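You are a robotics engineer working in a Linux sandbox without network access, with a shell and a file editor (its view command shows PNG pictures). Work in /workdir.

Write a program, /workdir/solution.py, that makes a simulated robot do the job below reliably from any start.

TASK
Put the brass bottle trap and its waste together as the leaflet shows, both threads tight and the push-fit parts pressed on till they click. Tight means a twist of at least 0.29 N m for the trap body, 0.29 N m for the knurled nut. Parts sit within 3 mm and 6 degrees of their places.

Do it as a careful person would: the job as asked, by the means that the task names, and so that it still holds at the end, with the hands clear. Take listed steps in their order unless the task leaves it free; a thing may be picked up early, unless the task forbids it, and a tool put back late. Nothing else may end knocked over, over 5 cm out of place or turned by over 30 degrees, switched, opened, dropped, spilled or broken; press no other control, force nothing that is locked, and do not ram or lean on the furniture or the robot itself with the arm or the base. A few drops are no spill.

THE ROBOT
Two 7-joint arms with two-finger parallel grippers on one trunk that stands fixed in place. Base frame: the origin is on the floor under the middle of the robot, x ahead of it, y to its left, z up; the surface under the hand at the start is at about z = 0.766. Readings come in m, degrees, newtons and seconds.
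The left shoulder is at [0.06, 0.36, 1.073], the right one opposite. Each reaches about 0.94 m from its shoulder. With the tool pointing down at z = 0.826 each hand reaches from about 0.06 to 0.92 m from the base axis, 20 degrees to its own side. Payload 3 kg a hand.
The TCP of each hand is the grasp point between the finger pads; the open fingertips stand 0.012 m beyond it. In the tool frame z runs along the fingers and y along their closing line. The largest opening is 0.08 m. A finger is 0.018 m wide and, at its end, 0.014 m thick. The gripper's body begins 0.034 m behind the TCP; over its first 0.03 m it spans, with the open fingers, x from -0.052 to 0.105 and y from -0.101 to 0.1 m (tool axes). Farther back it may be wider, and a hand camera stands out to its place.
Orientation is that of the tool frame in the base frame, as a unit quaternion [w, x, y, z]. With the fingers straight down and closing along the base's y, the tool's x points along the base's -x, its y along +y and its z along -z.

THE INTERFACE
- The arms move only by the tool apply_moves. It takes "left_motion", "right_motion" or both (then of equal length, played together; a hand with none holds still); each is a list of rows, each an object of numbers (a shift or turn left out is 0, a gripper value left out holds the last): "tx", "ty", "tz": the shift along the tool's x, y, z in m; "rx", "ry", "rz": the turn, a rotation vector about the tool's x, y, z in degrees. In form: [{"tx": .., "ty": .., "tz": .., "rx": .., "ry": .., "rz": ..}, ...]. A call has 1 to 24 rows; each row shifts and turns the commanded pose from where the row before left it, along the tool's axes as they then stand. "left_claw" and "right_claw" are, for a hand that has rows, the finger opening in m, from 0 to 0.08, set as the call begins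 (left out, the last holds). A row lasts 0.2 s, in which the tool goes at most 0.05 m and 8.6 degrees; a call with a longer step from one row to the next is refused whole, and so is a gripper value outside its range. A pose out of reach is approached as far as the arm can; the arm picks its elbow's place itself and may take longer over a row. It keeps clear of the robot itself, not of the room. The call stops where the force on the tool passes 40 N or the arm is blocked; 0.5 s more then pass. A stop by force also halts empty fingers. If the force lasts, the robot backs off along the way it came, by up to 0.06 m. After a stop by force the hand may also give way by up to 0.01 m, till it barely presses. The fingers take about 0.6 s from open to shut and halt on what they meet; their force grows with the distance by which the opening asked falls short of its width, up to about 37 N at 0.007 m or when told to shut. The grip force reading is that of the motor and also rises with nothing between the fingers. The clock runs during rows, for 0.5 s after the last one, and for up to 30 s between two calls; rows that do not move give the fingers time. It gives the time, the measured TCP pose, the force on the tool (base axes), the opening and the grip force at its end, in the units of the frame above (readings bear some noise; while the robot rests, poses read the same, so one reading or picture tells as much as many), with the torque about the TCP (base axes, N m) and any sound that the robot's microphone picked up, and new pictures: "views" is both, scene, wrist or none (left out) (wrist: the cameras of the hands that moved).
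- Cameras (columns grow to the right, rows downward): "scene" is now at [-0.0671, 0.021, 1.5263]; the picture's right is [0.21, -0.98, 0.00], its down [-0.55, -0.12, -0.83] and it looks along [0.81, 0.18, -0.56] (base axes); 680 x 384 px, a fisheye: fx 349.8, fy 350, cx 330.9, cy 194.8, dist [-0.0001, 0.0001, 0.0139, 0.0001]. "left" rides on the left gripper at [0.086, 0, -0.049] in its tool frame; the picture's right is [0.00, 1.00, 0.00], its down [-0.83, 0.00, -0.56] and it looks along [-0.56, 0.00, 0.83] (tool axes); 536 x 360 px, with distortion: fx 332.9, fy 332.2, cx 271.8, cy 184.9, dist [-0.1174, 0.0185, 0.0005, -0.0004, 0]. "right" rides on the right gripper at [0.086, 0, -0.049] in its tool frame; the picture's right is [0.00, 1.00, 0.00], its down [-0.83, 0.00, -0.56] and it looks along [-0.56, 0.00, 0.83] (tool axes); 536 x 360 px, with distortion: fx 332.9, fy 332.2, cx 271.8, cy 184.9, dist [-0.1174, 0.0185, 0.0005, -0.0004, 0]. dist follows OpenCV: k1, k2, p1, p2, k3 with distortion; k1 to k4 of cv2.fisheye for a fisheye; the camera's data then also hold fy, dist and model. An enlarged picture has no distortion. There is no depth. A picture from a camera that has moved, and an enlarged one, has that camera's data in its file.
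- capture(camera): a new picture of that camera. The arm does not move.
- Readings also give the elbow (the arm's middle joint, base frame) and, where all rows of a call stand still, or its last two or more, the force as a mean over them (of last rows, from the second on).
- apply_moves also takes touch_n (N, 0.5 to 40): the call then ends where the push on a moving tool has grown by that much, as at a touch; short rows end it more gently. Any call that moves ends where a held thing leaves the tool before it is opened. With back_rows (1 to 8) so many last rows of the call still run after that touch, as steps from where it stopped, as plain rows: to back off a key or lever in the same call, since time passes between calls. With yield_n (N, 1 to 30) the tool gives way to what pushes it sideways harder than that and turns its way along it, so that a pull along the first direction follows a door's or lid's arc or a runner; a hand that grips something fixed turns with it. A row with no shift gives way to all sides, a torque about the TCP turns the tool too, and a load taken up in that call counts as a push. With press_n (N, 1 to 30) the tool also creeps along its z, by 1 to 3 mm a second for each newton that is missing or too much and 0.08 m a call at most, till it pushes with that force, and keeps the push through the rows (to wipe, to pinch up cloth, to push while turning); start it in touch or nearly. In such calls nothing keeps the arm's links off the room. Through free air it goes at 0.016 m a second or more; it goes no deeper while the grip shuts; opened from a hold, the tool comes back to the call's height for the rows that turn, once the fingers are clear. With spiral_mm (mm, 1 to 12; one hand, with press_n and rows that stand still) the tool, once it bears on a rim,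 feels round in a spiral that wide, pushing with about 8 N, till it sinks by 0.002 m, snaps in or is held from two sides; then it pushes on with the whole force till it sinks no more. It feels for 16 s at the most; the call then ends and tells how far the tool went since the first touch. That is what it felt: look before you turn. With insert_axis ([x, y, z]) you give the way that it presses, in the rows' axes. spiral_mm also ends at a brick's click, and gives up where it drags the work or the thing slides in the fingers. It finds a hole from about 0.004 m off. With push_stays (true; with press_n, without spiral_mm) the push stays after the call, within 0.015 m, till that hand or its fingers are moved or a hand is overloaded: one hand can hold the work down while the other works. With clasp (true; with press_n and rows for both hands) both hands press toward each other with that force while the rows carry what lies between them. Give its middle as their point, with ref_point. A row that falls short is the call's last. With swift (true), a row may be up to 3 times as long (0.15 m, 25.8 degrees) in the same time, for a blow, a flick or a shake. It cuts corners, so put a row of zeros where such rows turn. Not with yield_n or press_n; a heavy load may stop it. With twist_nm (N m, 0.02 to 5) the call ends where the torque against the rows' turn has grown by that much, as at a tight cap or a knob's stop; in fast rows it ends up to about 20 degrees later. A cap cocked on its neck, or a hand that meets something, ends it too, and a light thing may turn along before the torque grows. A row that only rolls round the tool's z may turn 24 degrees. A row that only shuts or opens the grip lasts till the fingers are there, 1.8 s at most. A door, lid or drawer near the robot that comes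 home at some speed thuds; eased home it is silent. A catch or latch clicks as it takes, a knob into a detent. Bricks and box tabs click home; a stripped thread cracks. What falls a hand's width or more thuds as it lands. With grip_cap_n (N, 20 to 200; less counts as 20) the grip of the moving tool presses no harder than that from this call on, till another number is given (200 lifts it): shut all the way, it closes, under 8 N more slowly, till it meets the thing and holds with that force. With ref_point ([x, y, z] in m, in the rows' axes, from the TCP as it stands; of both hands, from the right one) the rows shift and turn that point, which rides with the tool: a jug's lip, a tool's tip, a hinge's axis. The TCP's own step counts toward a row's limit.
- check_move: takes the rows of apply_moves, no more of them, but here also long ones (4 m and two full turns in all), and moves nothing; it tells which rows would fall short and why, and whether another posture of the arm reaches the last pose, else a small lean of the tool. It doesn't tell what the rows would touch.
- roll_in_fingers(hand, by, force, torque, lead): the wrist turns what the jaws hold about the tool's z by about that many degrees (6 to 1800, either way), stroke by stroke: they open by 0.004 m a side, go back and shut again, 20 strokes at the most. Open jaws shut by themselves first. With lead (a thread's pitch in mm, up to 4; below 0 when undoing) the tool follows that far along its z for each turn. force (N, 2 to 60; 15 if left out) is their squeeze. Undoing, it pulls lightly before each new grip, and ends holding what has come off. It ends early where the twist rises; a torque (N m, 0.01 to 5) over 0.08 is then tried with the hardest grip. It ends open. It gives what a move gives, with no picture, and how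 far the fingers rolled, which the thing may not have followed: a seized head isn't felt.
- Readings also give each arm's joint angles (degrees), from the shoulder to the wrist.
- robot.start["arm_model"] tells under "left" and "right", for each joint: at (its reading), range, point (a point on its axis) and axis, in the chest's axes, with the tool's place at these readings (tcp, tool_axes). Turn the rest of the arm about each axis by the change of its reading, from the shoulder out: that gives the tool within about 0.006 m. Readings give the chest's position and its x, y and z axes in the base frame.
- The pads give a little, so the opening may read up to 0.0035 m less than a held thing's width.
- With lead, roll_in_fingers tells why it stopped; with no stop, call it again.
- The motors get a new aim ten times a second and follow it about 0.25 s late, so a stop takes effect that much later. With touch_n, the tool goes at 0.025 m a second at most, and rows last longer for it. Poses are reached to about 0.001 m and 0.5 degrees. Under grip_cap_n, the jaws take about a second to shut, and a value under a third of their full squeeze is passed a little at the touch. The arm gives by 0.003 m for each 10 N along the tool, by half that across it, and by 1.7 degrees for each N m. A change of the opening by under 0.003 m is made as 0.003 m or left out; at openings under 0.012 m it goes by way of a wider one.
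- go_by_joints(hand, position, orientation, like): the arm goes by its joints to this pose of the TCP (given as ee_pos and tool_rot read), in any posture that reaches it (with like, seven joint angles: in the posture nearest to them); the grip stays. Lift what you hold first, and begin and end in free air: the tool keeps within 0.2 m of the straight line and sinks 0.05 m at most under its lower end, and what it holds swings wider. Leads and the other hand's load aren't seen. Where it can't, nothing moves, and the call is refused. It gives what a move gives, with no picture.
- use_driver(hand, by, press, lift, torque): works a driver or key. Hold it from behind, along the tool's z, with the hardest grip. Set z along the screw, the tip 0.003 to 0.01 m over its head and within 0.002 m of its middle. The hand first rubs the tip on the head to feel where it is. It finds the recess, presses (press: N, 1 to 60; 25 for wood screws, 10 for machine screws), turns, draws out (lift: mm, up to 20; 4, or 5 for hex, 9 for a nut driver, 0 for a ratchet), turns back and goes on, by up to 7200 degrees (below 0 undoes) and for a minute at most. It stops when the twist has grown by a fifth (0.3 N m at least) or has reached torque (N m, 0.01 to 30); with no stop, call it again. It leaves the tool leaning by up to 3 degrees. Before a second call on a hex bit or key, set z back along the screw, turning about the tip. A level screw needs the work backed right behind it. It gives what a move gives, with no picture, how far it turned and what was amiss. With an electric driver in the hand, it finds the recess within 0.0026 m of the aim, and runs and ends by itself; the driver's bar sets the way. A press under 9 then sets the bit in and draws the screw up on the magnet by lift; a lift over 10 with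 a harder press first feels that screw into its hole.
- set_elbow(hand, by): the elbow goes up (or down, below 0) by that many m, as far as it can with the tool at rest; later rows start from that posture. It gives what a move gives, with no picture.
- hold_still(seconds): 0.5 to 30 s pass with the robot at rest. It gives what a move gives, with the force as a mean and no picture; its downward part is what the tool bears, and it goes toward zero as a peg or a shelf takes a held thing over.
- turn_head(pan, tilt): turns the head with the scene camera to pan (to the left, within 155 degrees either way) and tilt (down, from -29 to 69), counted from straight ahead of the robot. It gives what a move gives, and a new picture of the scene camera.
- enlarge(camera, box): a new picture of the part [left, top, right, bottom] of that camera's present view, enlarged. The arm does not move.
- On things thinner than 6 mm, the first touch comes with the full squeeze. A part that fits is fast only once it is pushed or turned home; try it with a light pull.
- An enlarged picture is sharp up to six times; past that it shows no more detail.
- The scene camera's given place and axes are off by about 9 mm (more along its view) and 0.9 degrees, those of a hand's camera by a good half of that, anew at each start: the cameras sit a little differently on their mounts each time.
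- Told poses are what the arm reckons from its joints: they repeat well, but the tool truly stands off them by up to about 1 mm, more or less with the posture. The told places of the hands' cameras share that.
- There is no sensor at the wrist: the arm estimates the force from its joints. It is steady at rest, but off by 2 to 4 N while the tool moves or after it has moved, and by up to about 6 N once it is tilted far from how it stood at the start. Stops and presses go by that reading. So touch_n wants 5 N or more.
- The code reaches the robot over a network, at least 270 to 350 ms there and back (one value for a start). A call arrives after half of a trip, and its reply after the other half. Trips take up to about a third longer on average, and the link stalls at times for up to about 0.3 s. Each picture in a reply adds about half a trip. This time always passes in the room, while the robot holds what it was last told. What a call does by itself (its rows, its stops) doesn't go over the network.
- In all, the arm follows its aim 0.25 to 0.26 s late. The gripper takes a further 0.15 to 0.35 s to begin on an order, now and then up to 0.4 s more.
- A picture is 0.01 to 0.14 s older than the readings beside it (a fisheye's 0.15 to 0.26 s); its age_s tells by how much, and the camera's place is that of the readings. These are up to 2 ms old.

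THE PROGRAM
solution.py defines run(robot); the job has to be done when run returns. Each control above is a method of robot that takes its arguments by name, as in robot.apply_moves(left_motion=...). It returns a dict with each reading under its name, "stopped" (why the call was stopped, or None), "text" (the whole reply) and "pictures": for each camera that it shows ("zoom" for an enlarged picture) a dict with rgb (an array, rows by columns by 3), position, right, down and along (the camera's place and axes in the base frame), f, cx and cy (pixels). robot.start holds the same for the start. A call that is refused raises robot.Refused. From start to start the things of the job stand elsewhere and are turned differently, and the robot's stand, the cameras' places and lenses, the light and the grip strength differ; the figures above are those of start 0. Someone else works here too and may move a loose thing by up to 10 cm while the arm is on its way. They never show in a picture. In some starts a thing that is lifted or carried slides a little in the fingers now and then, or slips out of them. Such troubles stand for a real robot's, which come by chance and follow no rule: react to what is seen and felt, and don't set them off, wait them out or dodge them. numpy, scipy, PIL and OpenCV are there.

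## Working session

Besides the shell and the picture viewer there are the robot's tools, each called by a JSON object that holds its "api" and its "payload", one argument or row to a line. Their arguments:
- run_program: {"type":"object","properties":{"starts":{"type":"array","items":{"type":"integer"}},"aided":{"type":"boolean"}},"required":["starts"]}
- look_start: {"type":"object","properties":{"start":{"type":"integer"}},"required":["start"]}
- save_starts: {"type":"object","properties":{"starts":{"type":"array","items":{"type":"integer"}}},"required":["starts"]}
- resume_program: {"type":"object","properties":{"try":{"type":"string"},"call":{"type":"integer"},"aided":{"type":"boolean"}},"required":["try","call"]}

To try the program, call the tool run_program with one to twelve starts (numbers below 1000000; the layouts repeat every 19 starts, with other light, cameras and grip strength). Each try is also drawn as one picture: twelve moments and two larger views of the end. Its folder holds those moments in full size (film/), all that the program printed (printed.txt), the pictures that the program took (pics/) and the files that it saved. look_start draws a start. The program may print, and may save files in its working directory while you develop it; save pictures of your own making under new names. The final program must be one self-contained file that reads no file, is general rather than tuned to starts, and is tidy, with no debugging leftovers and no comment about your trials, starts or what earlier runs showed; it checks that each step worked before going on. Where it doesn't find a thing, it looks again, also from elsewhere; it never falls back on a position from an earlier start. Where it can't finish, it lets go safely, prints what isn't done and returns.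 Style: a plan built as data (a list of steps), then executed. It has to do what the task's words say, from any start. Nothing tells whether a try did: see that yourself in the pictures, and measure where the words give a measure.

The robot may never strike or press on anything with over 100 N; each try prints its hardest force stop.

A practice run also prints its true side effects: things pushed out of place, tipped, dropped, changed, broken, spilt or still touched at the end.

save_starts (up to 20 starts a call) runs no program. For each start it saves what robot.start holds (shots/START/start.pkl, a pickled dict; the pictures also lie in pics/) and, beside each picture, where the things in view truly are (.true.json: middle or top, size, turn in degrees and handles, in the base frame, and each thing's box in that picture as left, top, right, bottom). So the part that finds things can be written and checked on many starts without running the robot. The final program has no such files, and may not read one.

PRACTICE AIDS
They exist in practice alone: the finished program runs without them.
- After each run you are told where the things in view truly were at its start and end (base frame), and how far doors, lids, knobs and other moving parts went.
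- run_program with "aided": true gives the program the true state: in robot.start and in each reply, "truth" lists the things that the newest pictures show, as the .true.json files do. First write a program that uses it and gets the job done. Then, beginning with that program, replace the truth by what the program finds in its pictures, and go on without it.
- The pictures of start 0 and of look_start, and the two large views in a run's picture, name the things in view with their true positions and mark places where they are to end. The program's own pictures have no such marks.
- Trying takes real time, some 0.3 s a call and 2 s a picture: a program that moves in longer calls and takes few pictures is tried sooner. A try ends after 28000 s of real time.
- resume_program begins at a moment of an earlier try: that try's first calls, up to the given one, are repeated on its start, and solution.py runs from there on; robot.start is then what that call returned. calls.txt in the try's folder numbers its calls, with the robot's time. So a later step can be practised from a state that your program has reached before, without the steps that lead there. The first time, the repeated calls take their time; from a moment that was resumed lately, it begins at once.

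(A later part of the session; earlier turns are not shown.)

{"api": "run_program", "payload": {
  "starts": [229,230,231,232,233,234,235,236,237,238]
}}

```text
start 229: the program ran to its end; ended at 1265 s after 553 calls; force stops 0; side effects: none; picture: runs/034_start229/film.png
truly, at the start (base frame, m): black seal middle [0.528, 0.21, 0.785], turned -90.0 degrees; inlet tube middle [0.758, 0.185, 0.83], turned -90.0 degrees; blue washer middle [0.605, 0.22, 0.786], turned -90.0 degrees; white seal middle [0.533, -0.14, 0.786], turned -90.0 degrees; hair catcher middle [0.432, 0.1, 0.777], turned 178.0 degrees; trap body middle [0.683, 0.224, 0.808], turned -90.0 degrees; knurled nut middle [0.62, -0.115, 0.784], turned -90.0 degrees; waste body middle [0.533, -0.05, 0.8], turned -90.0 degrees; waste flange middle [0.533, -0.23, 0.784], turned -90.0 degrees; waste dome middle [0.62, -0.205, 0.783], turned -90.0 degrees; lid middle [0.6, 0.41, 0.814], turned -90.0 degrees; bottle trap leaflet middle [0.735, -0.085, 0.923], turned -90.0 degrees; wad of toilet paper middle [0.53, 0.338, 0.783], turned 8.0 degrees; wad of toilet paper middle [0.624, 0.328, 0.785], turned 121.0 degrees; face cream jar middle [0.6, 0.41, 0.791], turned -90.0 degrees; toothbrush middle [0.52, 0.48, 0.774], turned 92.0 degrees
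truly, at the end (base frame, m): black seal middle [0.582, 0.076, 0.843], turned -98.0 degrees; inlet tube middle [0.582, 0.076, 0.923], turned -113.0 degrees; blue washer middle [0.582, 0.076, 0.915], turned -175.0 degrees; hair catcher middle [0.582, 0.076, 1.018], turned -85.0 degrees; trap body middle [0.582, 0.06, 0.879], turned -92.0 degrees; knurled nut middle [0.582, 0.076, 0.912], turned -15.0 degrees; waste body middle [0.582, 0.076, 0.987], turned -76.0 degrees; waste flange middle [0.582, 0.076, 1.009], turned -50.0 degrees; waste dome middle [0.392, -0.003, 0.774], turned -145.0 degrees; wad of toilet paper middle [0.53, 0.338, 0.783], turned 8.0 degrees; toothbrush middle [0.52, 0.48, 0.774], turned 92.0 degrees; lid middle [0.6, 0.41, 0.814], turned -90.0 degrees; face cream jar middle [0.6, 0.41, 0.791], turned -90.0 degrees; wad of toilet paper middle [0.624, 0.328, 0.785], turned 121.0 degrees; nail brush middle [0.62, 0.56, 0.783], turned -100.0 degrees
truly, parts that move: top centre drawer slides from 0 (shut) to 420 (open) mm: 0 at the start, 0 to 0 on the way, 0 at the end
Trying to put the trap body on the bottle: it slipped out of the fingers
Trying to put the dome on the hair catcher till it clicks: it slipped out of the fingers
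Trying to put the dome on the hair catcher till it clicks: it first had to be moved to where the fingers can get round it
Trying to put the dome on the hair catcher till it clicks: it slipped out of the fingers
Trying to put the dome on the hair catcher till it clicks: it first had to be moved to where the fingers can get round it
Trying to put the dome on the hair catcher till it clicks: it first had to be moved to where the fingers can get round it
Trying to put the dome on the hair catcher till it clicks: it first had to be moved to where the fingers can get round it
Trying to put the dome on the hair catcher till it clicks: it first had to be moved to where the fingers can get round it
Trying to put the dome on the hair catcher till it clicks: it first had to be moved to where the fingers can get round it
Trying to put the dome on the hair catcher till it clicks: it first had to be moved to where the fingers can get round it
Trying to put the dome on the hair catcher till it clicks: it first had to be moved to where the fingers can get round it
Trying to put the dome on the hair catcher till it clicks: it first had to be moved to where the fingers can get round it
Trying to put the dome on the hair catcher till it clicks: it first had to be moved to where the fingers can get round it
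Not done: put the dome on the hair catcher till it clicks

start 230: the program ran to its end; ended at 1703 s after 430 calls; force stops 1, the hardest at 40 N; side effects: none; picture: runs/034_start230/film.png
truly, at the start (base frame, m): black seal middle [0.528, 0.26, 0.785], turned -90.0 degrees; inlet tube middle [0.428, 0.088, 0.782], turned -89.0 degrees; blue washer middle [0.605, 0.27, 0.786], turned -90.0 degrees; white seal middle [0.533, -0.09, 0.786], turned -90.0 degrees; hair catcher middle [0.618, 0.01, 0.793], turned -90.0 degrees; trap body middle [0.683, 0.274, 0.808], turned -90.0 degrees; knurled nut middle [0.62, -0.065, 0.784], turned -90.0 degrees; waste body middle [0.533, 0.0, 0.8], turned -90.0 degrees; waste flange middle [0.533, -0.18, 0.784], turned -90.0 degrees; waste dome middle [0.62, -0.155, 0.783], turned -90.0 degrees; bottle trap leaflet middle [0.735, -0.035, 0.923], turned -90.0 degrees; wad of toilet paper middle [0.53, 0.388, 0.783], turned 8.0 degrees; lid middle [0.6, 0.46, 0.814], turned -90.0 degrees; trap bottle middle [0.583, 0.125, 0.816], turned -90.0 degrees; bottle trap board middle [0.638, 0.045, 0.779], turned -90.0 degrees; wad of toilet paper middle [0.624, 0.378, 0.785], turned 121.0 degrees
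truly, at the end (base frame, m): black seal middle [0.584, 0.123, 0.843], turned -112.0 degrees; inlet tube middle [0.666, 0.092, 0.835], turned -44.0 degrees; blue washer middle [0.605, 0.269, 0.786], turned -90.0 degrees; white seal middle [0.533, -0.091, 0.786], turned -90.0 degrees; hair catcher middle [0.618, 0.009, 0.793], turned -90.0 degrees; trap body middle [0.583, 0.108, 0.879], turned -89.0 degrees; knurled nut middle [0.62, -0.066, 0.784], turned -90.0 degrees; waste body middle [0.533, -0.001, 0.8], turned -90.0 degrees; waste flange middle [0.533, -0.181, 0.784], turned -90.0 degrees; waste dome middle [0.62, -0.156, 0.783], turned -90.0 degrees; bottle trap leaflet middle [0.736, -0.035, 0.923], turned -90.0 degrees; trap bottle middle [0.583, 0.124, 0.816], turned -90.0 degrees; bottle trap board middle [0.638, 0.044, 0.779], turned -90.0 degrees; tooth glass middle [0.875, 0.18, 0.812], turned -90.0 degrees; reed pot middle [0.875, -0.195, 0.811], turned 0.0 degrees; wad of toilet paper middle [0.624, 0.378, 0.785], turned 121.0 degrees
truly, parts that move: top centre drawer slides from 0 (shut) to 420 (open) mm: 0 at the start, 0 to 0 on the way, 0 at the end
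Trying to put the inlet tube on the trap body: it is not seen on the trap
Trying to put the inlet tube on the trap body: no hand gets at it
Trying to put the inlet tube on the trap body: no hand gets at it
solution.py:478: RuntimeWarning: Mean of empty slice.
  spots = spots[view.share(gaps < scale_of(view, part, spots.mean(axis=0)), middles[:, None]) > 0]
  ret = um.true_divide(
Trying to put the inlet tube on the trap body: no hand gets at it
Trying to put the inlet tube on the trap body: no hand gets at it
Trying to put the inlet tube on the trap body: no hand gets at it
Trying to put the inlet tube on the trap body: no hand gets at it
Trying to put the inlet tube on the trap body: no hand gets at it
Trying to put the inlet tube on the trap body: no hand gets at it
Trying to put the inlet tube on the trap body: no hand gets at it
DEV TIME LIMIT

start 231: the program ran to its end; ended at 905 s after 379 calls; force stops 0; side effects: none; picture: runs/034_start231/film.png
truly, at the start (base frame, m): black seal middle [0.528, 0.11, 0.785], turned -90.0 degrees; inlet tube middle [0.758, 0.085, 0.83], turned -90.0 degrees; blue washer middle [0.605, 0.12, 0.786], turned -90.0 degrees; white seal middle [0.533, -0.24, 0.786], turned -90.0 degrees; hair catcher middle [0.618, -0.14, 0.793], turned -90.0 degrees; trap body middle [0.683, 0.124, 0.808], turned -90.0 degrees; knurled nut middle [0.62, -0.215, 0.784], turned -90.0 degrees; waste body middle [0.533, -0.15, 0.8], turned -90.0 degrees; waste flange middle [0.533, -0.33, 0.784], turned -90.0 degrees; waste dome middle [0.62, -0.305, 0.783], turned -90.0 degrees; bottle trap leaflet middle [0.735, -0.185, 0.923], turned -90.0 degrees; wad of toilet paper middle [0.624, 0.228, 0.785], turned 121.0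 degrees; lid middle [0.6, 0.31, 0.814], turned -90.0 degrees; trap bottle middle [0.583, -0.025, 0.816], turned -90.0 degrees; wad of toilet paper middle [0.53, 0.238, 0.783], turned 8.0 degrees; measuring jug middle [0.855, 0.195, 0.838], turned -94.0 degrees
truly, at the end (base frame, m): black seal middle [0.583, -0.025, 0.843], turned -111.0 degrees; inlet tube middle [0.583, -0.026, 0.923], turned -136.0 degrees; blue washer middle [0.583, -0.025, 0.915], turned 169.0 degrees; white seal middle [0.584, -0.026, 1.009], turned -108.0 degrees; hair catcher middle [0.583, -0.026, 1.018], turned -20.0 degrees; trap body middle [0.582, -0.041, 0.879], turned -91.0 degrees; knurled nut middle [0.583, -0.026, 0.912], turned -73.0 degrees; waste body middle [0.583, -0.026, 0.987], turned -147.0 degrees; waste flange middle [0.583, -0.026, 1.009], turned -80.0 degrees; waste dome middle [0.583, -0.026, 1.035], turned -50.0 degrees; toothbrush middle [0.52, 0.38, 0.774], turned 92.0 degrees; lid middle [0.6, 0.31, 0.814], turned -90.0 degrees; wad of toilet paper middle [0.53, 0.238, 0.783], turned 8.0 degrees; sponge middle [0.54, 0.58, 0.782]; face cream jar middle [0.6, 0.31, 0.791], turned -90.0 degrees; nail brush middle [0.62, 0.46, 0.783], turned -100.0 degrees
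The trap is put together.

start 232: the program ran to its end; ended at 866 s after 379 calls; force stops 0; side effects: none; picture: runs/034_start232/film.png
truly, at the start (base frame, m): black seal middle [0.528, 0.21, 0.785], turned -90.0 degrees; inlet tube middle [0.758, 0.185, 0.83], turned -90.0 degrees; blue washer middle [0.605, 0.22, 0.786], turned -90.0 degrees; white seal middle [0.533, -0.14, 0.786], turned -90.0 degrees; hair catcher middle [0.618, -0.04, 0.793], turned -90.0 degrees; trap body middle [0.683, 0.224, 0.808], turned -90.0 degrees; knurled nut middle [0.62, -0.115, 0.784], turned -90.0 degrees; waste body middle [0.533, -0.05, 0.8], turned -90.0 degrees; waste flange middle [0.533, -0.23, 0.784], turned -90.0 degrees; waste dome middle [0.62, -0.205, 0.783], turned -90.0 degrees; bottle trap leaflet middle [0.735, -0.085, 0.923], turned -90.0 degrees; wad of toilet paper middle [0.53, 0.338, 0.783], turned 8.0 degrees; bottle trap board middle [0.638, -0.005, 0.779], turned -90.0 degrees; trap bottle middle [0.583, 0.075, 0.816], turned -90.0 degrees; lid middle [0.6, 0.41, 0.814], turned -90.0 degrees; wad of toilet paper middle [0.624, 0.328, 0.785], turned 121.0 degrees
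truly, at the end (base frame, m): black seal middle [0.584, 0.074, 0.843], turned -104.0 degrees; inlet tube middle [0.585, 0.074, 0.923], turned -112.0 degrees; blue washer middle [0.585, 0.074, 0.915], turned 175.0 degrees; white seal middle [0.584, 0.074, 1.009], turned -123.0 degrees; hair catcher middle [0.585, 0.074, 1.018], turned 50.0 degrees; trap body middle [0.584, 0.058, 0.879], turned -92.0 degrees; knurled nut middle [0.584, 0.074, 0.912], turned -33.0 degrees; waste body middle [0.585, 0.074, 0.987], turned -78.0 degrees; waste flange middle [0.585, 0.074, 1.009], turned -71.0 degrees; waste dome middle [0.585, 0.074, 1.035], turned -40.0 degrees; wad of toilet paper middle [0.53, 0.338, 0.783], turned 8.0 degrees; toothbrush middle [0.52, 0.48, 0.774], turned 92.0 degrees; lid middle [0.6, 0.41, 0.814], turned -90.0 degrees; face cream jar middle [0.6, 0.41, 0.791], turned -90.0 degrees; wad of toilet paper middle [0.624, 0.328, 0.785], turned 121.0 degrees; nail brush middle [0.62, 0.56, 0.783], turned -100.0 degrees
The trap is put together.

start 233: the program ran to its end; ended at 921 s after 398 calls; force stops 0; side effects: none; picture: runs/034_start233/film.png
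truly, at the start (base frame, m): black seal middle [0.628, 0.16, 0.785], turned -90.0 degrees; inlet tube middle [0.858, 0.135, 0.83], turned -90.0 degrees; blue washer middle [0.705, 0.17, 0.786], turned -90.0 degrees; white seal middle [0.633, -0.19, 0.786], turned -90.0 degrees; hair catcher middle [0.718, -0.09, 0.793], turned -90.0 degrees; trap body middle [0.783, 0.174, 0.808], turned -90.0 degrees; knurled nut middle [0.72, -0.165, 0.784], turned -90.0 degrees; waste body middle [0.633, -0.1, 0.8], turned -90.0 degrees; waste flange middle [0.633, -0.28, 0.784], turned -90.0 degrees; waste dome middle [0.72, -0.255, 0.783], turned -90.0 degrees; wad of toilet paper middle [0.63, 0.288, 0.783], turned 8.0 degrees; bottle trap leaflet middle [0.835, -0.135, 0.923], turned -90.0 degrees; lid middle [0.7, 0.36, 0.814], turned -90.0 degrees; wad of toilet paper middle [0.724, 0.278, 0.785], turned 121.0 degrees; face cream jar middle [0.7, 0.36, 0.791], turned -90.0 degrees; trap bottle middle [0.683, 0.025, 0.816], turned -90.0 degrees
truly, at the end (base frame, m): black seal middle [0.682, 0.026, 0.843], turned -106.0 degrees; inlet tube middle [0.681, 0.026, 0.923], turned -86.0 degrees; blue washer middle [0.681, 0.026, 0.915], turned -143.0 degrees; white seal middle [0.681, 0.026, 1.009], turned -153.0 degrees; hair catcher middle [0.681, 0.025, 1.018], turned -10.0 degrees; trap body middle [0.681, 0.01, 0.879], turned -92.0 degrees; knurled nut middle [0.682, 0.026, 0.912], turned -61.0 degrees; waste body middle [0.681, 0.026, 0.987], turned -80.0 degrees; waste flange middle [0.681, 0.026, 1.009], turned -70.0 degrees; waste dome middle [0.681, 0.025, 1.035], turned -48.0 degrees; toothbrush middle [0.62, 0.43, 0.774], turned 92.0 degrees; wad of toilet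 paper middle [0.63, 0.288, 0.783], turned 8.0 degrees
The trap is put together.

start 234: the program ran to its end; ended at 965 s after 409 calls; force stops 0; side effects: none; picture: runs/034_start234/film.png
truly, at the start (base frame, m): black seal middle [0.628, 0.26, 0.785], turned -90.0 degrees; inlet tube middle [0.858, 0.235, 0.83], turned -90.0 degrees; blue washer middle [0.705, 0.27, 0.786], turned -90.0 degrees; white seal middle [0.633, -0.09, 0.786], turned -90.0 degrees; hair catcher middle [0.718, 0.01, 0.793], turned -90.0 degrees; trap body middle [0.783, 0.274, 0.808], turned -90.0 degrees; knurled nut middle [0.72, -0.065, 0.784], turned -90.0 degrees; waste body middle [0.633, 0.0, 0.8], turned -90.0 degrees; waste flange middle [0.633, -0.18, 0.784], turned -90.0 degrees; waste dome middle [0.72, -0.155, 0.783], turned -90.0 degrees; wad of toilet paper middle [0.63, 0.388, 0.783], turned 8.0 degrees; lid middle [0.7, 0.46, 0.814], turned -90.0 degrees; bottle trap leaflet middle [0.835, -0.035, 0.923], turned -90.0 degrees; wad of toilet paper middle [0.724, 0.378, 0.785], turned 121.0 degrees; face cream jar middle [0.7, 0.46, 0.791], turned -90.0 degrees; toothbrush middle [0.62, 0.53, 0.774], turned 92.0 degrees
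truly, at the end (base frame, m): black seal middle [0.682, 0.126, 0.843], turned -98.0 degrees; inlet tube middle [0.682, 0.125, 0.923], turned -84.0 degrees; blue washer middle [0.682, 0.126, 0.915], turned -142.0 degrees; white seal middle [0.682, 0.125, 1.009], turned -75.0 degrees; hair catcher middle [0.682, 0.125, 1.018], turned -77.0 degrees; trap body middle [0.682, 0.11, 0.879], turned -92.0 degrees; knurled nut middle [0.682, 0.126, 0.912], turned -61.0 degrees; waste body middle [0.682, 0.125, 0.987], turned -100.0 degrees; waste flange middle [0.682, 0.125, 1.009], turned -100.0 degrees; waste dome middle [0.682, 0.125, 1.035], turned -70.0 degrees; wad of toilet paper middle [0.63, 0.388, 0.783], turned 8.0 degrees; toothbrush middle [0.62, 0.53, 0.774], turned 92.0 degrees
The trap is put together.

start 235: the program ran to its end; ended at 844 s after 358 calls; force stops 0; side effects: none; picture: runs/034_start235/film.png
truly, at the start (base frame, m): black seal middle [0.528, 0.16, 0.785], turned -90.0 degrees; inlet tube middle [0.758, 0.135, 0.83], turned -90.0 degrees; blue washer middle [0.605, 0.17, 0.786], turned -90.0 degrees; white seal middle [0.533, -0.19, 0.786], turned -90.0 degrees; hair catcher middle [0.618, -0.09, 0.793], turned -90.0 degrees; trap body middle [0.683, 0.174, 0.808], turned -90.0 degrees; knurled nut middle [0.62, -0.165, 0.784], turned -90.0 degrees; waste body middle [0.533, -0.1, 0.8], turned -90.0 degrees; waste flange middle [0.533, -0.28, 0.784], turned -90.0 degrees; waste dome middle [0.62, -0.255, 0.783], turned -90.0 degrees; lid middle [0.6, 0.36, 0.814], turned -90.0 degrees; wad of toilet paper middle [0.624, 0.278, 0.785], turned 121.0 degrees; bottle trap leaflet middle [0.735, -0.135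, 0.923], turned -90.0 degrees; wad of toilet paper middle [0.53, 0.288, 0.783], turned 8.0 degrees; face cream jar middle [0.6, 0.36, 0.791], turned -90.0 degrees; trap bottle middle [0.583, 0.025, 0.816], turned -90.0 degrees
truly, at the end (base frame, m): black seal middle [0.585, 0.025, 0.843], turned -101.0 degrees; inlet tube middle [0.585, 0.025, 0.923], turned -131.0 degrees; blue washer middle [0.585, 0.025, 0.915], turned 158.0 degrees; white seal middle [0.585, 0.026, 1.009], turned -109.0 degrees; hair catcher middle [0.585, 0.025, 1.018], turned -20.0 degrees; trap body middle [0.584, 0.01, 0.879], turned -91.0 degrees; knurled nut middle [0.584, 0.025, 0.912], turned -48.0 degrees; waste body middle [0.585, 0.025, 0.987], turned -40.0 degrees; waste flange middle [0.585, 0.025, 1.009], turned -80.0 degrees; waste dome middle [0.585, 0.025, 1.035], turned -40.0 degrees; toothbrush middle [0.52, 0.43, 0.774], turned 92.0 degrees; wad of toilet paper middle [0.53, 0.288, 0.783], turned 8.0 degrees; lid middle [0.6, 0.36, 0.814], turned -90.0 degrees; face cream jar middle [0.6, 0.36, 0.791], turned -90.0 degrees; nail brush middle [0.62, 0.51, 0.783], turned -100.0 degrees; sponge middle [0.54, 0.63, 0.782]
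truly, parts that move: spray bottle trigger turns from 0 (shut) to 20 (open) degrees: -0 at the start, -0 to -0 on the way, -0 at the end
The trap is put together.

start 236: the program ran to its end; ended at 930 s after 402 calls; force stops 0; side effects: none; picture: runs/034_start236/film.png
truly, at the start (base frame, m): black seal middle [0.578, 0.21, 0.785], turned -90.0 degrees; inlet tube middle [0.808, 0.185, 0.83], turned -90.0 degrees; blue washer middle [0.655, 0.22, 0.786], turned -90.0 degrees; white seal middle [0.583, -0.14, 0.786], turned -90.0 degrees; hair catcher middle [0.668, -0.04, 0.793], turned -90.0 degrees; trap body middle [0.733, 0.224, 0.808], turned -90.0 degrees; knurled nut middle [0.67, -0.115, 0.784], turned -90.0 degrees; waste body middle [0.583, -0.05, 0.8], turned -90.0 degrees; waste flange middle [0.583, -0.23, 0.784], turned -90.0 degrees; waste dome middle [0.67, -0.205, 0.783], turned -90.0 degrees; bottle trap leaflet middle [0.785, -0.085, 0.923], turned -90.0 degrees; lid middle [0.65, 0.41, 0.814], turned -90.0 degrees; wad of toilet paper middle [0.58, 0.338, 0.783], turned 8.0 degrees; face cream jar middle [0.65, 0.41, 0.791], turned -90.0 degrees; wad of toilet paper middle [0.674, 0.328, 0.785], turned 121.0 degrees; toothbrush middle [0.57, 0.48, 0.774], turned 92.0 degrees
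truly, at the end (base frame, m): black seal middle [0.632, 0.075, 0.843], turned -97.0 degrees; inlet tube middle [0.632, 0.074, 0.923], turned -94.0 degrees; blue washer middle [0.631, 0.074, 0.915], turned 161.0 degrees; white seal middle [0.632, 0.075, 1.009], turned -131.0 degrees; hair catcher middle [0.632, 0.074, 1.018], turned 0.0 degrees; trap body middle [0.631, 0.059, 0.879], turned -92.0 degrees; knurled nut middle [0.632, 0.074, 0.912], turned -64.0 degrees; waste body middle [0.632, 0.074, 0.987], turned -70.0 degrees; waste flange middle [0.632, 0.074, 1.009], turned -70.0 degrees; waste dome middle [0.632, 0.074, 1.035], turned -30.0 degrees; toothbrush middle [0.57, 0.48, 0.774], turned 92.0 degrees; wad of toilet paper middle [0.58, 0.338, 0.783], turned 8.0 degrees; lid middle [0.65, 0.41, 0.814], turned -90.0 degrees; face cream jar middle [0.65, 0.41, 0.791], turned -90.0 degrees
The trap is put together.

start 237: the program ran to its end; ended at 878 s after 377 calls; force stops 0; side effects: none; picture: runs/034_start237/film.png
truly, at the start (base frame, m): black seal middle [0.628, 0.21, 0.785], turned -90.0 degrees; inlet tube middle [0.858, 0.185, 0.83], turned -90.0 degrees; blue washer middle [0.705, 0.22, 0.786], turned -90.0 degrees; white seal middle [0.633, -0.14, 0.786], turned -90.0 degrees; hair catcher middle [0.718, -0.04, 0.793], turned -90.0 degrees; trap body middle [0.783, 0.224, 0.808], turned -90.0 degrees; knurled nut middle [0.72, -0.115, 0.784], turned -90.0 degrees; waste body middle [0.633, -0.05, 0.8], turned -90.0 degrees; waste flange middle [0.633, -0.23, 0.784], turned -90.0 degrees; waste dome middle [0.72, -0.205, 0.783], turned -90.0 degrees; bottle trap leaflet middle [0.835, -0.085, 0.923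], turned -90.0 degrees; bottle trap board middle [0.738, -0.005, 0.779], turned -90.0 degrees; trap bottle middle [0.683, 0.075, 0.816], turned -90.0 degrees; wad of toilet paper middle [0.63, 0.338, 0.783], turned 8.0 degrees; lid middle [0.7, 0.41, 0.814], turned -90.0 degrees; wad of toilet paper middle [0.724, 0.328, 0.785], turned 121.0 degrees
truly, at the end (base frame, m): black seal middle [0.682, 0.077, 0.843], turned -109.0 degrees; inlet tube middle [0.682, 0.076, 0.923], turned -93.0 degrees; blue washer middle [0.681, 0.077, 0.915], turned 176.0 degrees; white seal middle [0.682, 0.077, 1.009], turned -163.0 degrees; hair catcher middle [0.682, 0.077, 1.018], turned -10.0 degrees; trap body middle [0.682, 0.06, 0.879], turned -91.0 degrees; knurled nut middle [0.682, 0.076, 0.912], turned -63.0 degrees; waste body middle [0.682, 0.076, 0.987], turned -80.0 degrees; waste flange middle [0.682, 0.076, 1.009], turned -59.0 degrees; waste dome middle [0.682, 0.077, 1.035], turned -60.0 degrees; toothbrush middle [0.62, 0.48, 0.774], turned 92.0 degrees; wad of toilet paper middle [0.63, 0.338, 0.783], turned 8.0 degrees
The trap is put together.

start 238: the program ran to its end; ended at 638 s after 261 calls; force stops 0; side effects: none; picture: runs/034_start238/film.png
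truly, at the start (base frame, m): black seal middle [0.528, 0.21, 0.785], turned -90.0 degrees; inlet tube middle [0.758, 0.185, 0.83], turned -90.0 degrees; blue washer middle [0.605, 0.22, 0.786], turned -90.0 degrees; white seal middle [0.533, -0.14, 0.786], turned -90.0 degrees; hair catcher middle [0.618, -0.04, 0.793], turned -90.0 degrees; trap body middle [0.683, 0.224, 0.808], turned -90.0 degrees; knurled nut middle [0.62, -0.115, 0.784], turned -90.0 degrees; waste body middle [0.533, -0.05, 0.8], turned -90.0 degrees; waste flange middle [0.533, -0.23, 0.784], turned -90.0 degrees; waste dome middle [0.62, -0.205, 0.783], turned -90.0 degrees; bottle trap leaflet middle [0.735, -0.085, 0.923], turned -90.0 degrees; trap bottle middle [0.583, 0.075, 0.816], turned -90.0 degrees; wad of toilet paper middle [0.624, 0.328, 0.785], turned 121.0 degrees; wad of toilet paper middle [0.53, 0.338, 0.783], turned 8.0 degrees; lid middle [0.6, 0.41, 0.814], turned -90.0 degrees; face cream jar middle [0.6, 0.41, 0.791], turned -90.0 degrees
truly, at the end (base frame, m): black seal middle [0.584, 0.075, 0.843], turned -118.0 degrees; inlet tube middle [0.581, -0.085, 0.791], turned 173.0 degrees; blue washer middle [0.605, 0.22, 0.786], turned -90.0 degrees; white seal middle [0.534, -0.139, 0.786], turned -93.0 degrees; hair catcher middle [0.618, -0.04, 0.793], turned -90.0 degrees; trap body middle [0.583, 0.06, 0.879], turned -91.0 degrees; knurled nut middle [0.621, -0.115, 0.784], turned -90.0 degrees; waste body middle [0.533, -0.05, 0.8], turned -90.0 degrees; waste flange middle [0.533, -0.23, 0.784], turned -90.0 degrees; waste dome middle [0.62, -0.205, 0.783], turned -90.0 degrees; wad of toilet paper middle [0.53, 0.338, 0.783], turned 8.0 degrees; toothbrush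 middle [0.52, 0.48, 0.774], turned 92.0 degrees; lid middle [0.6, 0.41, 0.814], turned -90.0 degrees; face cream jar middle [0.6, 0.41, 0.791], turned -90.0 degrees; wad of toilet paper middle [0.624, 0.328, 0.785], turned 121.0 degrees; nail brush middle [0.62, 0.56, 0.783], turned -100.0 degrees
Trying to put the inlet tube on the trap body: it is not seen on the trap
Trying to put the inlet tube on the trap body: the fingers met something on their way down
Trying to put the inlet tube on the trap body: the fingers shut to 0.0 mm
Trying to put the inlet tube on the trap body: the fingers shut to 0.0 mm
Trying to put the inlet tube on the trap body: the fingers shut to 0.0 mm
Trying to put the inlet tube on the trap body: the fingers shut to 0.0 mm
Trying to put the inlet tube on the trap body: the fingers met something on their way down
Trying to put the inlet tube on the trap body: the fingers met something on their way down
Trying to put the inlet tube on the trap body: the fingers met something on their way down
Trying to put the inlet tube on the trap body: the fingers shut to 0.0 mm
Trying to put the inlet tube on the trap body: the fingers met something on their way down
Trying to put the inlet tube on the trap body: the fingers met something on their way down
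Not done: put the inlet tube on the trap body; put the blue washer on the inlet tube; put the knurled nut on the inlet tube; screw the knurled nut tight; put the waste body on the inlet tube till it clicks; put the white seal on the waste body; put the flange on the waste body till it clicks; put the hair catcher on the flange; put the dome on the hair catcher till it clicks
```

```bash
cd /workdir; for r in 230 238; do dev/sm.sh 034_start$r | cut -c1-900; echo; done; dev/sm.sh 034_start229 | cut -c1-1500
```

```text
[0 t0 c1] bottle: 
[4 t6 c9] bottle's place: 
[28 t67 c21] parts: 
[35 t73 c93] black seal: E.79 E.79 L.63(0.1) LU.72(1.7,1d) L.63(0.1) I.72(l0.0,h67.4) 
[57 t139 c105] trap body: E.63 E.60 L.66(0.4) LU.63(1.6,1d) L.62(0.3) I.66(l0.0,h77.0) 
[75 t180 c117] trap body: L.62(0.6) T0.46@1085 T0.30@1089 T0.15@1095 T0.35@1103 L.64(0.5) I.67(l0.0,h71.0) 
[121 t279 c123] inlet tube: E.79 E.77 L.00(0.0) LU.88(5.3,2d) (thud) L.39(1.8) I.31!None L.57(2.0) I.30!None <<151 it is not seen on the trap>> L.57(0.9) I.43!None L.51(0.6) I.31!None E.70 E.55 E.72 E.74 E.77 E.77 <<173 no hand gets at it>> L.47(0.5) I.28!None L.51(0.6) I.30!None E.72!None nosurvey:inlet tube E.64 E.70 E.64 E.62 E.64 <<206 no hand gets at it>> L.46(0.6) I.30!None L.51(0.2) I.34!None nosurvey:inlet tube E.79 E.79!None nosurvey:inlet tube E.78 E.52 E.77 E.73 <<241 no hand gets at it>> L.52(0.2) I.33!None L.56(0.4) I.33!None nosurvey:inlet tube E.80 E.52 E.72 E.78 E.73 E.78 <<266 no hand gets at it>> L.45(0.5) I.26!None L.52(0.4) I.31!None nosurvey:inlet tube E.79 E.61!None nosurvey:inlet tube E.79 E.62!None nosurvey:inlet tube E.77 E.51 <<310 no hand gets at it>> L.52(0.6) I.32!None L.57(0.3) I.33!None nosurvey:inlet tube E.88 E.74 E.73 E.74 E.73 E.70 <<335 no hand gets at


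[0 t0 c1] bottle: 
[4 t7 c9] bottle's place: 
[29 t67 c20] parts: 
[36 t73 c76] black seal: E.79 E.78 L.64(0.3) LU.72(1.3,1d) L.62(0.3) I.73(l0.0,h66.9) 
[58 t139 c87] trap body: E.64 E.66 L.67(0.8) LU.66(1.0,1d) L.62(0.1) I.63(l0.0,h77.0) 
[77 t183 c102] trap body: L.62(0.6) T0.28@1085 T0.31@1091 T0.74@1096 T0.85@1101 L.65(0.7) I.65(l0.0,h71.0) 
[124 t284 c108] inlet tube: E.79 E.76 L.66(1.4) LU.66(22.9,1d) (thud) L.58(0.8) I.35!None L.52(3.4) I.60!None <<149 it is not seen on the trap>> L.52(0.1) I.34!None L.58(1.9) I.59!None E.68 E.75 <<169 the fingers met something on their way down>> E.72 E.74 <<179 the fingers shut to 0.0 mm>> E.72 E.74 <<189 the fingers shut to 0.0 mm>> E.73 E.75 <<199 the fingers shut to 0.0 mm>> E.73 E.75 <<209 the fingers shut to 0.0 mm>> E.78 E.74 <<217 the fingers met something on their way down>> E.73 E.74 <<225 the fingers met something on their way down>> E.77 E.74 <<233 the fingers met something on their way down>> E.72 E.75 <<243 the fingers shut to 0.0 mm>> E.76 E.74 <<251 the fingers met something on their way down>> E.73 E.75 <<259 the fingers met something on their way down>> 
[259 t633 c260] hands clear: <<261 put the inlet tube on the trap body; put the blue washer on the inlet >> 261   638 END cpu 260 real 1795 rss 770


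[0 t0 c1] bottle: 
[4 t6 c12] bottle's place: 
[29 t73 c23] parts: 
[36 t79 c93] black seal: E.77 E.76 L.62(0.2) LU.71(1.2,2d) L.61(0.4) I.68(l0.0,h67.6) 
[58 t147 c105] trap body: E.63 E.61 (thud) <<68 it slipped out of the fingers>> E.57 E.59 L.61(0.4) LU.59(1.2,0d) L.56(1.8) I.60(l0.0,h77.0) 
[89 t224 c130] trap body: L.62(2.3) T0.32@1085 T0.32@1090 T0.15@1095 T0.44@1104 T0.59@1108 L.58(0.5) I.63(l0.0,h71.0) 
[139 t332 c135] inlet tube: E.76 E.76 L.64(1.1) LU.53(4.1,4d) L.56(0.5) I.76(l0.0,h93.0) 
[164 t383 c145] blue washer: E.81 E.79 L.61(1.2) LU.66(0.9,1d) L.65(0.1) I.79(l0.0,h137.6) 
[182 t424 c161] knurled nut: E.68 E.69 L.68(0.2) LU.66(0.6,1d) L.59(0.3) I.64(l0.0,h134.0) 
[203 t477 c177] knurled nut: L.64(0.7) T0.26@1085 T0.12@1091 T0.55@1100 T0.81@1104 L.61(0.8) I.82(l0.0,h128.0) 
[286 t679 c194] waste body: E.56 E.54 L.60(1.1) LU.59(1.3,1d) L.48(0.9) I.51(l0.0,h187.3) L.48(0.1) (snap) PRESS 0.09999999999987708 L.48(0.8) I.58(l0.0,h187.6) 
[317 t757 c215] white seal: E.83 E.79 L.51(0.4) LU.58(0.6,1d) L.60(1.1) I.73(l0.0,h232.5) 
[337 t795 c227] flange on: E.64 E.63 L.56(1.6) LU.57(0.2,1d) L.54(1.1) I.75(l0.0,h225.7) L.51(0.1) (snap) PRESS 0.3000000000000771 L.54(0.1) I.64(l0.0,h226.6) 
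[363 t854 c244] hair catcher: E.59 E.59 L.38(1.5) LU.69(0.4,2d) L.66(1.8) I.68(l0.0,h225.0) 
[392 t915 c254] dome on: E.74 E.69 (thud) <<405 it slipped out of the fingers>> E.71 E.59 E.60 <<428 it first had to be moved to where the fingers can get round it>> E.69 E.74 E.68 <<438 it slipped out of the fingers>> E.70 E.64 <<454 it first had to be moved to where the fingers can get round it>> E.63 E.62 <<466 it first had to be moved to where the fingers can get round it>> E.67 E.59 <<478 it first had to be moved to where the fingers can get round it>> E.74 E.66 <<490 it first had to be moved to where the fingers can get round it>> E.70 E.65 <<502 it first had to be moved to where the fingers can get round it>> E.63 E.62 <<514 it first had to be moved to where the fingers can get round it>> E.68 E.58 <<526 it first had to be moved to where the fingers can get round it>> E.74 E.67 <<539 it first had to be moved to where the fingers can get round it>> E.69 E.64 <<551 it first had to be moved to where the fingers can get round it>> 
[551 t1260 c312] hands clear: <<553 put the dome on the hair catcher till it clicks>> 553  1265 END cpu 312 real 2998 rss 441
```

```bash
cd /workdir; for r in 230 238; do a=$(grep -n "===== 6" runs/034_start$r/log.txt | cut -d: -f1); sed -n "$a,+38p" runs/034_start$r/log.txt | cut -c1-270; echo; done
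```

```text
 121   279 ===== 6 put the inlet tube on the trap body cpu 123 real 1028
 122   293     go_by l 0  [ 484.1  313.7 1072.3] y0.9 l3.6 F [-0.1, -2.7, -0.8] M [0.42, -0.25, -0.04] w51.2 q [  8 -21  -1 141  -4  60  11]  
 123   295     go_by l 0  [ 329.7  410.5 1079.9] y0.0 l0.2 F [-0.3, -0.4, -0.4] M [0.14, -0.08, 0.14] w51.2 q [  0 -54  -9 161  -8  72  -4]  
 124   297     go_by r 0  [ 470.6 -237.5 1011.3] y-3.1 l17.6 F [-1.6, 0.1, 0.9] M [0.11, -0.38, 0.14] w80.0 q [  7 -15  15 144 -16  55  34]  
 125   299     go_by r 0  [382.7  85.3 862.3] y0.5 l0.1 F [0.5, -0.6, 0.7] M [0.28, -0.12, -0.06] w80.0 q [ 17  24  36 126 -24  36  70]  
 126   301     apply r 1 {'_claw': 0.0454} [382.5  85.4 862.3] y0.5 l0.3 F [0.8, -0.2, 0.1] M [0.24, -0.07, -0.07] w45.0 q [ 17  24  36 126 -24  36  70]  
 127   301 EXAMINE inlet tube 0.75 0.79 mid [427.81  88.21 781.6 ] lean 90.0 head 1.1 foot 781.6 
 128   303     apply r 1  [382.1  87.4 823.4] y1.0 l0.3 F [0.3, 0.0, 0.4] M [0.14, -0.03, -0.01] w45.0 q [ 20  29  32 125 -29  33  73]  
 129   303 EXAMINE inlet tube 0.75 0.77 mid [427.81  88.36 781.6 ] lean 90.0 head 1.3 foot 781.6 
 130   305     apply r 1  [382.5  86.9 823.2] y1.0 l0.3 F [1.1, -0.4, 0.2] M [0.15, 0.05, -0.01] w45.0 q [ 20  29  32 126 -29  32  73]  
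 131   308     apply r 11 {'touch_n': 7} [382.8  87.3 781.2] y1.0 l0.3 F [-0.3, 0.4, 1.3] M [-0.07, -0.15, 0.04] w45.0 q [ 24  35  28 124 -33  29  76]  
 132   310     apply r 1 {'grip_cap_n': 200, '_claw': 0.0} [382.8  87.4 781.3] y1.0 l0.2 F [-1.0, 1.2, 1.2] M [-0.13, -0.2, 0.03] w31.0 q [ 24  35  28 124 -33  29  76]  
 133   311     apply r 3  [382.7  86.5 811.1] y1.0 l0.4 F [-0.9, 0.3, -2.1] M [0.01, -0.11, 0.02] w31.0 q [ 22  31  31 125 -29  31  73]  
 134   314     apply r 3  [303.5  88.2 811.3] y1.3 l0.1 F [-0.9, 0.3, -0.6] M [0.12, -0.16, -0.11] w31.0 q [ 25  26  33 133 -31  28  82]  
 135   316     go_by r 0  [354.4  79.9 826. ] y64.9 l26.3 F [-1.6, 2.3, -0.3] M [-0.07, -0.22, -0.04] w31.0 q [ 28  30  35 122 -55  56  39]  
 136   318     go_by r 0  [449.3  92.7 904. ] y128.6 l57.9 F [0.0, 3.3, -1.2] M [0.14, -0.31, -0.22] w31.0 q [ 33  34  34 111 -78  82  -5]  
 137   320     go_by r 0  [ 512.9  117.5 1046.6] y148.8 l90.0 F [-1.3, 3.8, -1.0] M [0.35, -0.4, -0.29] w31.0 q [  35   38   38   99 -102  110  -49]  
 138   322     apply r 3  [ 592.5  116.6 1046.9] y149.0 l90.0 F [-0.4, 3.5, -2.3] M [0.34, -0.44, -0.32] w31.0 q [  34   43   33   90 -107  104  -54]  
 139   322 LOCATE trap body 0.00 kit [582.14 122.4  774.9 ] moved [0. 0.] fine [0. 0.] 
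 139   322 LINEUP inlet tube 0.72 0.74 0.88 in-hand change [ 1.32 -2.32 -5.34] foot [ 3.03 -3.31 -5.31] [-1.05 -1.78  1.09] mid [593.82 114.28 996.56] lean 2.1 head -29.9 foot 941.6 
 140   324     apply r 2  [ 582.5  123.6 1020.3] y149.0 l88.1 F [-1.3, 4.0, -2.2] M [0.27, -0.51, -0.2] w31.0 q [  34   45   35   90 -107  105  -52]  
 141   326     apply r 24 {'touch_n': 8} [ 582.5  124.1 1012.1] y149.2 l88.1 F [0.2, 4.7, -0.4] M [0.17, -0.41, -0.39] w31.0 q [  34   46   34   90 -107  104  -52] stopped in row 8 (right hand): the force on the tool changed by as muc 
 142   328     apply r 21 {'touch_n': 8} [ 582.5  124.1 1012.1] y149.1 l88.1 F [1.1, 4.7, 0.0] M [0.22, -0.39, -0.43] w31.0 q [  34   46   34   90 -107  104  -52] stopped in row 4 (right hand): the force on the tool changed by as muc 
 143   329     apply r 1 {'_claw': 0.0404} [ 582.5  124.1 1012.1] y149.1 l88.1 F [0.8, 5.0, -0.6] M [0.24, -0.38, -0.46] w40.0 q [  34   46   34   90 -107  104  -52]  ['heard: thud']
 144   331     apply r 4  [ 530.6  154.7 1014.2] y149.1 l88.1 F [0.5, 3.1, 0.5] M [0.33, -0.31, -0.3] w40.0 q [  40   47   35   89 -104  109  -51]  
 145   331 LOCATE trap body 0.39 kit [581.49 124.17 774.9 ] moved [-0.66  1.77] fine [ 0.06 -0.07] 
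 145   331 INSPECT inlet tube 0.22 0.31 0.30 0.28 0.30 0.28 None  
 146   336     go_by r 0  [ 587.5 -118.1 1179.5] y106.0 l75.2 F [-2.2, 3.1, 0.2] M [0.25, -0.21, 0.17] w40.0 q [ 26  16  22  98 -71 108 -35]  
 147   339     go_by r 0  [ 482.4 -332.2 1278.7] y46.3 l44.5 F [-2.0, 0.9, 0.9] M [0.01, -0.15, 0.04] w40.0 q [ 12 -14  10 108 -37 107 -20]  
 148   341     go_by r 0  [ 329.9 -409.3 1334.6] y-0.1 l0.2 F [-0.1, 0.5, 1.0] M [0.12, -0.1, -0.05] w40.0 q [  1 -44  -6 118  -4 106  -4]  
 149   344     apply r 7  [ 330.5 -409.9 1079.9] y0.1 l0.1 F [0.4, 0.5, 0.6] M [0.19, -0.09, -0.02] w40.0 q [ -1 -54  -8 161  -7  72  -4]  
 150   347     go_by l 0  [ 581.6  123.8 1057.8] y-50.0 l0.1 F [-1.0, -1.1, 1.2] M [0.23, -0.14, 0.02] w51.2 q [ 19   5   6 114  -1  61 -25]  
 151   347 LOCATE trap body 0.57 kit [582.91 122.19 774.9 ] moved [ 1.42 -1.98] fine [ 1.01 -0.81] 
 151   347 INSPECT inlet tube 0.21 0.29 0.28 0.30 0.25 0.25 None  
 151   347 PRINT Trying to put the inlet tube on the trap body: it is not seen on the trap
 152   347 LOCATE trap body 0.57 kit [581.97 122.51 774.9 ] moved [-0.94  0.32] fine [0. 0.] 
 152   347 INSPECT inlet tube 0.25 0.29 0.43 0.28 0.28 0.28 None  
 153   356     go_by l 0  [ 582.1  122.4 1058. ] y49.8 l0.2 F [-1.1, -2.0, 0.4] M [0.21, -0.2, 0.06] w51.2 q [ 22   5   3 114   0  61  75]  
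 154   356 LOCATE trap body 0.51 kit [582.58 122.21 774.9 ] moved [ 0.61 -0.3 ] fine [0.43 0.06] 

 124   284 ===== 6 put the inlet tube on the trap body cpu 108 real 971
 125   292     apply l 2  [505.   76.4 962.7] y-6.7 l0.1 F [1.6, 0.5, 0.0] M [0.13, 0.13, 0.04] w50.4 q [  1   6  32 130  -4  45  29]  
 126   294     go_by l 0  [582.  127.5 949.6] y-37.8 l10.0 F [-1.3, -1.3, 0.8] M [0.15, -0.02, 0.12] w50.4 q [ 16  12   6 123  12  44 -24]  
 127   296     go_by l 0  [661.2 203.1 951.5] y-70.0 l15.0 F [-2.4, -1.6, -0.3] M [0.1, -0.34, 0.19] w50.4 q [ 30  18 -18 116  28  42 -77]  
 128   298     apply l 2  [741.  202.8 952.4] y-70.0 l14.9 F [-1.0, -1.3, -0.3] M [0.17, -0.3, 0.26] w50.4 q [ 25  31 -17  96  28  50 -77]  
 129   299     apply l 1 {'_claw': 0.0454} [740.8 202.6 951.8] y-70.0 l15.0 F [0.2, -1.4, -0.3] M [0.11, -0.17, 0.23] w45.4 q [ 25  31 -17  96  28  49 -77]  
 130   299 EXAMINE inlet tube 0.75 0.79 mid [759.57 185.62 829.7 ] lean 0.0 head 0.0 foot 774.7 
 131   301     apply l 2  [756.8 194.7 909.7] y-70.0 l15.0 F [-2.2, -0.3, 1.6] M [-0.25, -0.18, 0.21] w45.4 q [ 24  37 -15  92  30  47 -78]  
 132   301 EXAMINE inlet tube 0.71 0.76 mid [759.15 186.2  829.7 ] lean 0.0 head 0.0 foot 774.7 
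 133   303     apply l 1  [756.5 194.7 909.2] y-70.0 l15.0 F [-2.4, -1.1, 0.8] M [-0.18, -0.23, 0.25] w45.4 q [ 24  37 -15  92  30  47 -78]  
 134   305     apply l 9 {'touch_n': 7} [759.  186.5 875.1] y-70.0 l15.0 F [-1.8, -1.5, -0.5] M [-0.03, -0.23, 0.25] w45.4 q [ 24  41 -15  91  32  45 -79]  
 135   307     apply l 1 {'grip_cap_n': 200, '_claw': 0.0} [758.9 186.8 874.7] y-70.0 l15.0 F [-2.2, -1.3, -1.1] M [-0.07, -0.27, 0.24] w31.3 q [ 24  41 -15  91  32  45 -79]  
 136   308     apply l 3  [759.  186.2 904.5] y-70.0 l15.0 F [-1.5, 0.3, -3.1] M [-0.16, -0.21, 0.32] w31.0 q [ 25  38 -16  91  31  47 -77]  
 137   311     apply l 4  [ 679.2  186.2 1004.9] y-70.0 l15.0 F [-2.7, -1.7, -1.2] M [0.34, -0.21, 0.2] w31.0 q [ 30  17 -18 109  24  49 -72]  
 138   313     go_by l 0  [ 503.7   76.7 1046.7] y-90.0 l15.1 F [-1.8, -3.2, -0.9] M [0.25, -0.06, 0.09] w31.0 q [ 18  -5  11 131  19  49 -73]  
 139   314     apply l 2  [ 584.5   76.6 1046.7] y-90.0 l15.1 F [-2.1, -1.7, -1.4] M [-0.14, -0.28, 0.08] w31.0 q [ 16   6   9 116  16  52 -74]  
 140   314 LOCATE trap body 0.66 kit [584.41  75.32 774.7 ] moved [ 0.19 -1.42] fine [0.07 0.03] 
 140   314 LINEUP inlet tube 0.55 0.48 0.66 in-hand change [  0.91  -8.86 -22.88] foot [  1.39 -10.28 -22.86] [-1.48 -0.5   0.12] mid [585.28  67.65 978.82] lean 1.6 head -19.9 foot 923.8 
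 141   317     apply l 1  [ 583.7   82.4 1037.8] y-89.9 l13.4 F [-2.1, -1.8, -1.5] M [-0.02, -0.18, 0.2] w31.0 q [ 17   7   9 116  14  52 -73]  
 142   319     apply l 24 {'touch_n': 8} [ 583.7   81.9 1031.4] y-90.0 l13.3 F [1.5, -2.7, 1.6] M [0.1, 0.24, 0.28] w31.0 q [ 17   8   9 117  14  51 -73] stopped in row 6 (left hand): the force on the tool changed by as much 
 143   320     apply l 22 {'touch_n': 8} [ 583.7   81.7 1031.4] y-89.9 l13.4 F [1.4, -2.2, 1.0] M [0.07, 0.21, 0.25] w31.0 q [ 17   8   9 117  14  51 -73] stopped in row 4 (left hand): the force on the tool changed by as much 
 144   322     apply l 1 {'_claw': 0.0404} [ 583.7   81.7 1031.4] y-89.9 l13.4 F [1.3, -2.1, 1.1] M [0.03, 0.22, 0.26] w40.7 q [ 17   8   9 117  14  51 -73]  ['heard: thud']
 145   323     apply l 3  [ 584.6   96.5 1089.4] y-89.9 l13.4 F [-0.9, -0.9, -2.1] M [-0.05, 0.02, 0.15] w40.7 q [ 16   3   8 113  14  59 -73]  
 146   323 LOCATE trap body 0.58 kit [584.45  74.55 774.7 ] moved [ 0.04 -0.77] fine [ 0.11 -0.19] 
 146   323 INSPECT inlet tube 0.20 0.33 0.35 0.25 0.24 0.32 None  
 147   329     go_by l 0  [ 583.1   85.4 1071.2] y-20.0 l6.4 F [-0.6, -1.8, -0.9] M [0.18, -0.25, 0.17] w40.7 q [ 13   6  14 111   5  60   4]  
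 148   332     go_by l 0  [ 584.7   74.2 1058. ] y49.8 l0.2 F [0.1, -0.3, -0.6] M [-0.02, -0.07, 0.32] w40.7 q [  8  10  21 109  -4  62  81]  
 149   332 LOCATE trap body 0.52 kit [585.42  77.97 774.7 ] moved [0.97 3.42] fine [ 0.35 -0.05] 
 149   332 INSPECT inlet tube 0.26 0.60 0.27 0.23 0.33 0.33 None  
 149   332 PRINT Trying to put the inlet tube on the trap body: it is not seen on the trap
 150   332 LOCATE trap body 0.52 kit [585.5   77.89 774.7 ] moved [ 0.08 -0.08] fine [ 0.28 -0.16] 
 150   332 INSPECT inlet tube 0.26 0.26 0.27 0.22 0.34 0.34 None  
 151   340     go_by l 0  [ 585.7   78.  1057.7] y-50.1 l0.1 F [-0.5, -1.2, 1.0] M [0.13, 0.03, 0.24] w40.7 q [  2  10  27 109  -5  62 -18]  
 152   340 LOCATE trap body 0.58 kit [585.23  75.96 774.7 ] moved [-0.27 -1.93] fine [ 0.66 -0.69] 
 152   340 INSPECT inlet tube 0.21 0.59 0.55 0.29 0.21 0.28 None  
 153   344     go_by l 0  [ 486.7  303.2 1114.1] y-23.0 l9.2 F [-0.7, -0.6, -0.3] M [0.02, 0.11, 0.29] w40.7 q [  1 -22  10 135  -6  67 -11]  
 154   346     go_by l 0  [ 329.9  409.8 1079.8] y0.1 l0.1 F [-0.5, -2.8, -0.1] M [0.26, -0.09, -0.1] w40.7 q [  0 -54  -9 161  -8  72  -3]  
 159   348 SURVEY inlet tube mid [572.72 -81.99 790.4 ] lean 90.0 head -90.2 foot 790.4
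 159   348 SURVEY knurled nut mid [ 621.14 -109.54  784.2 ] lean 0.0 head 0.0 foot 774.7
```

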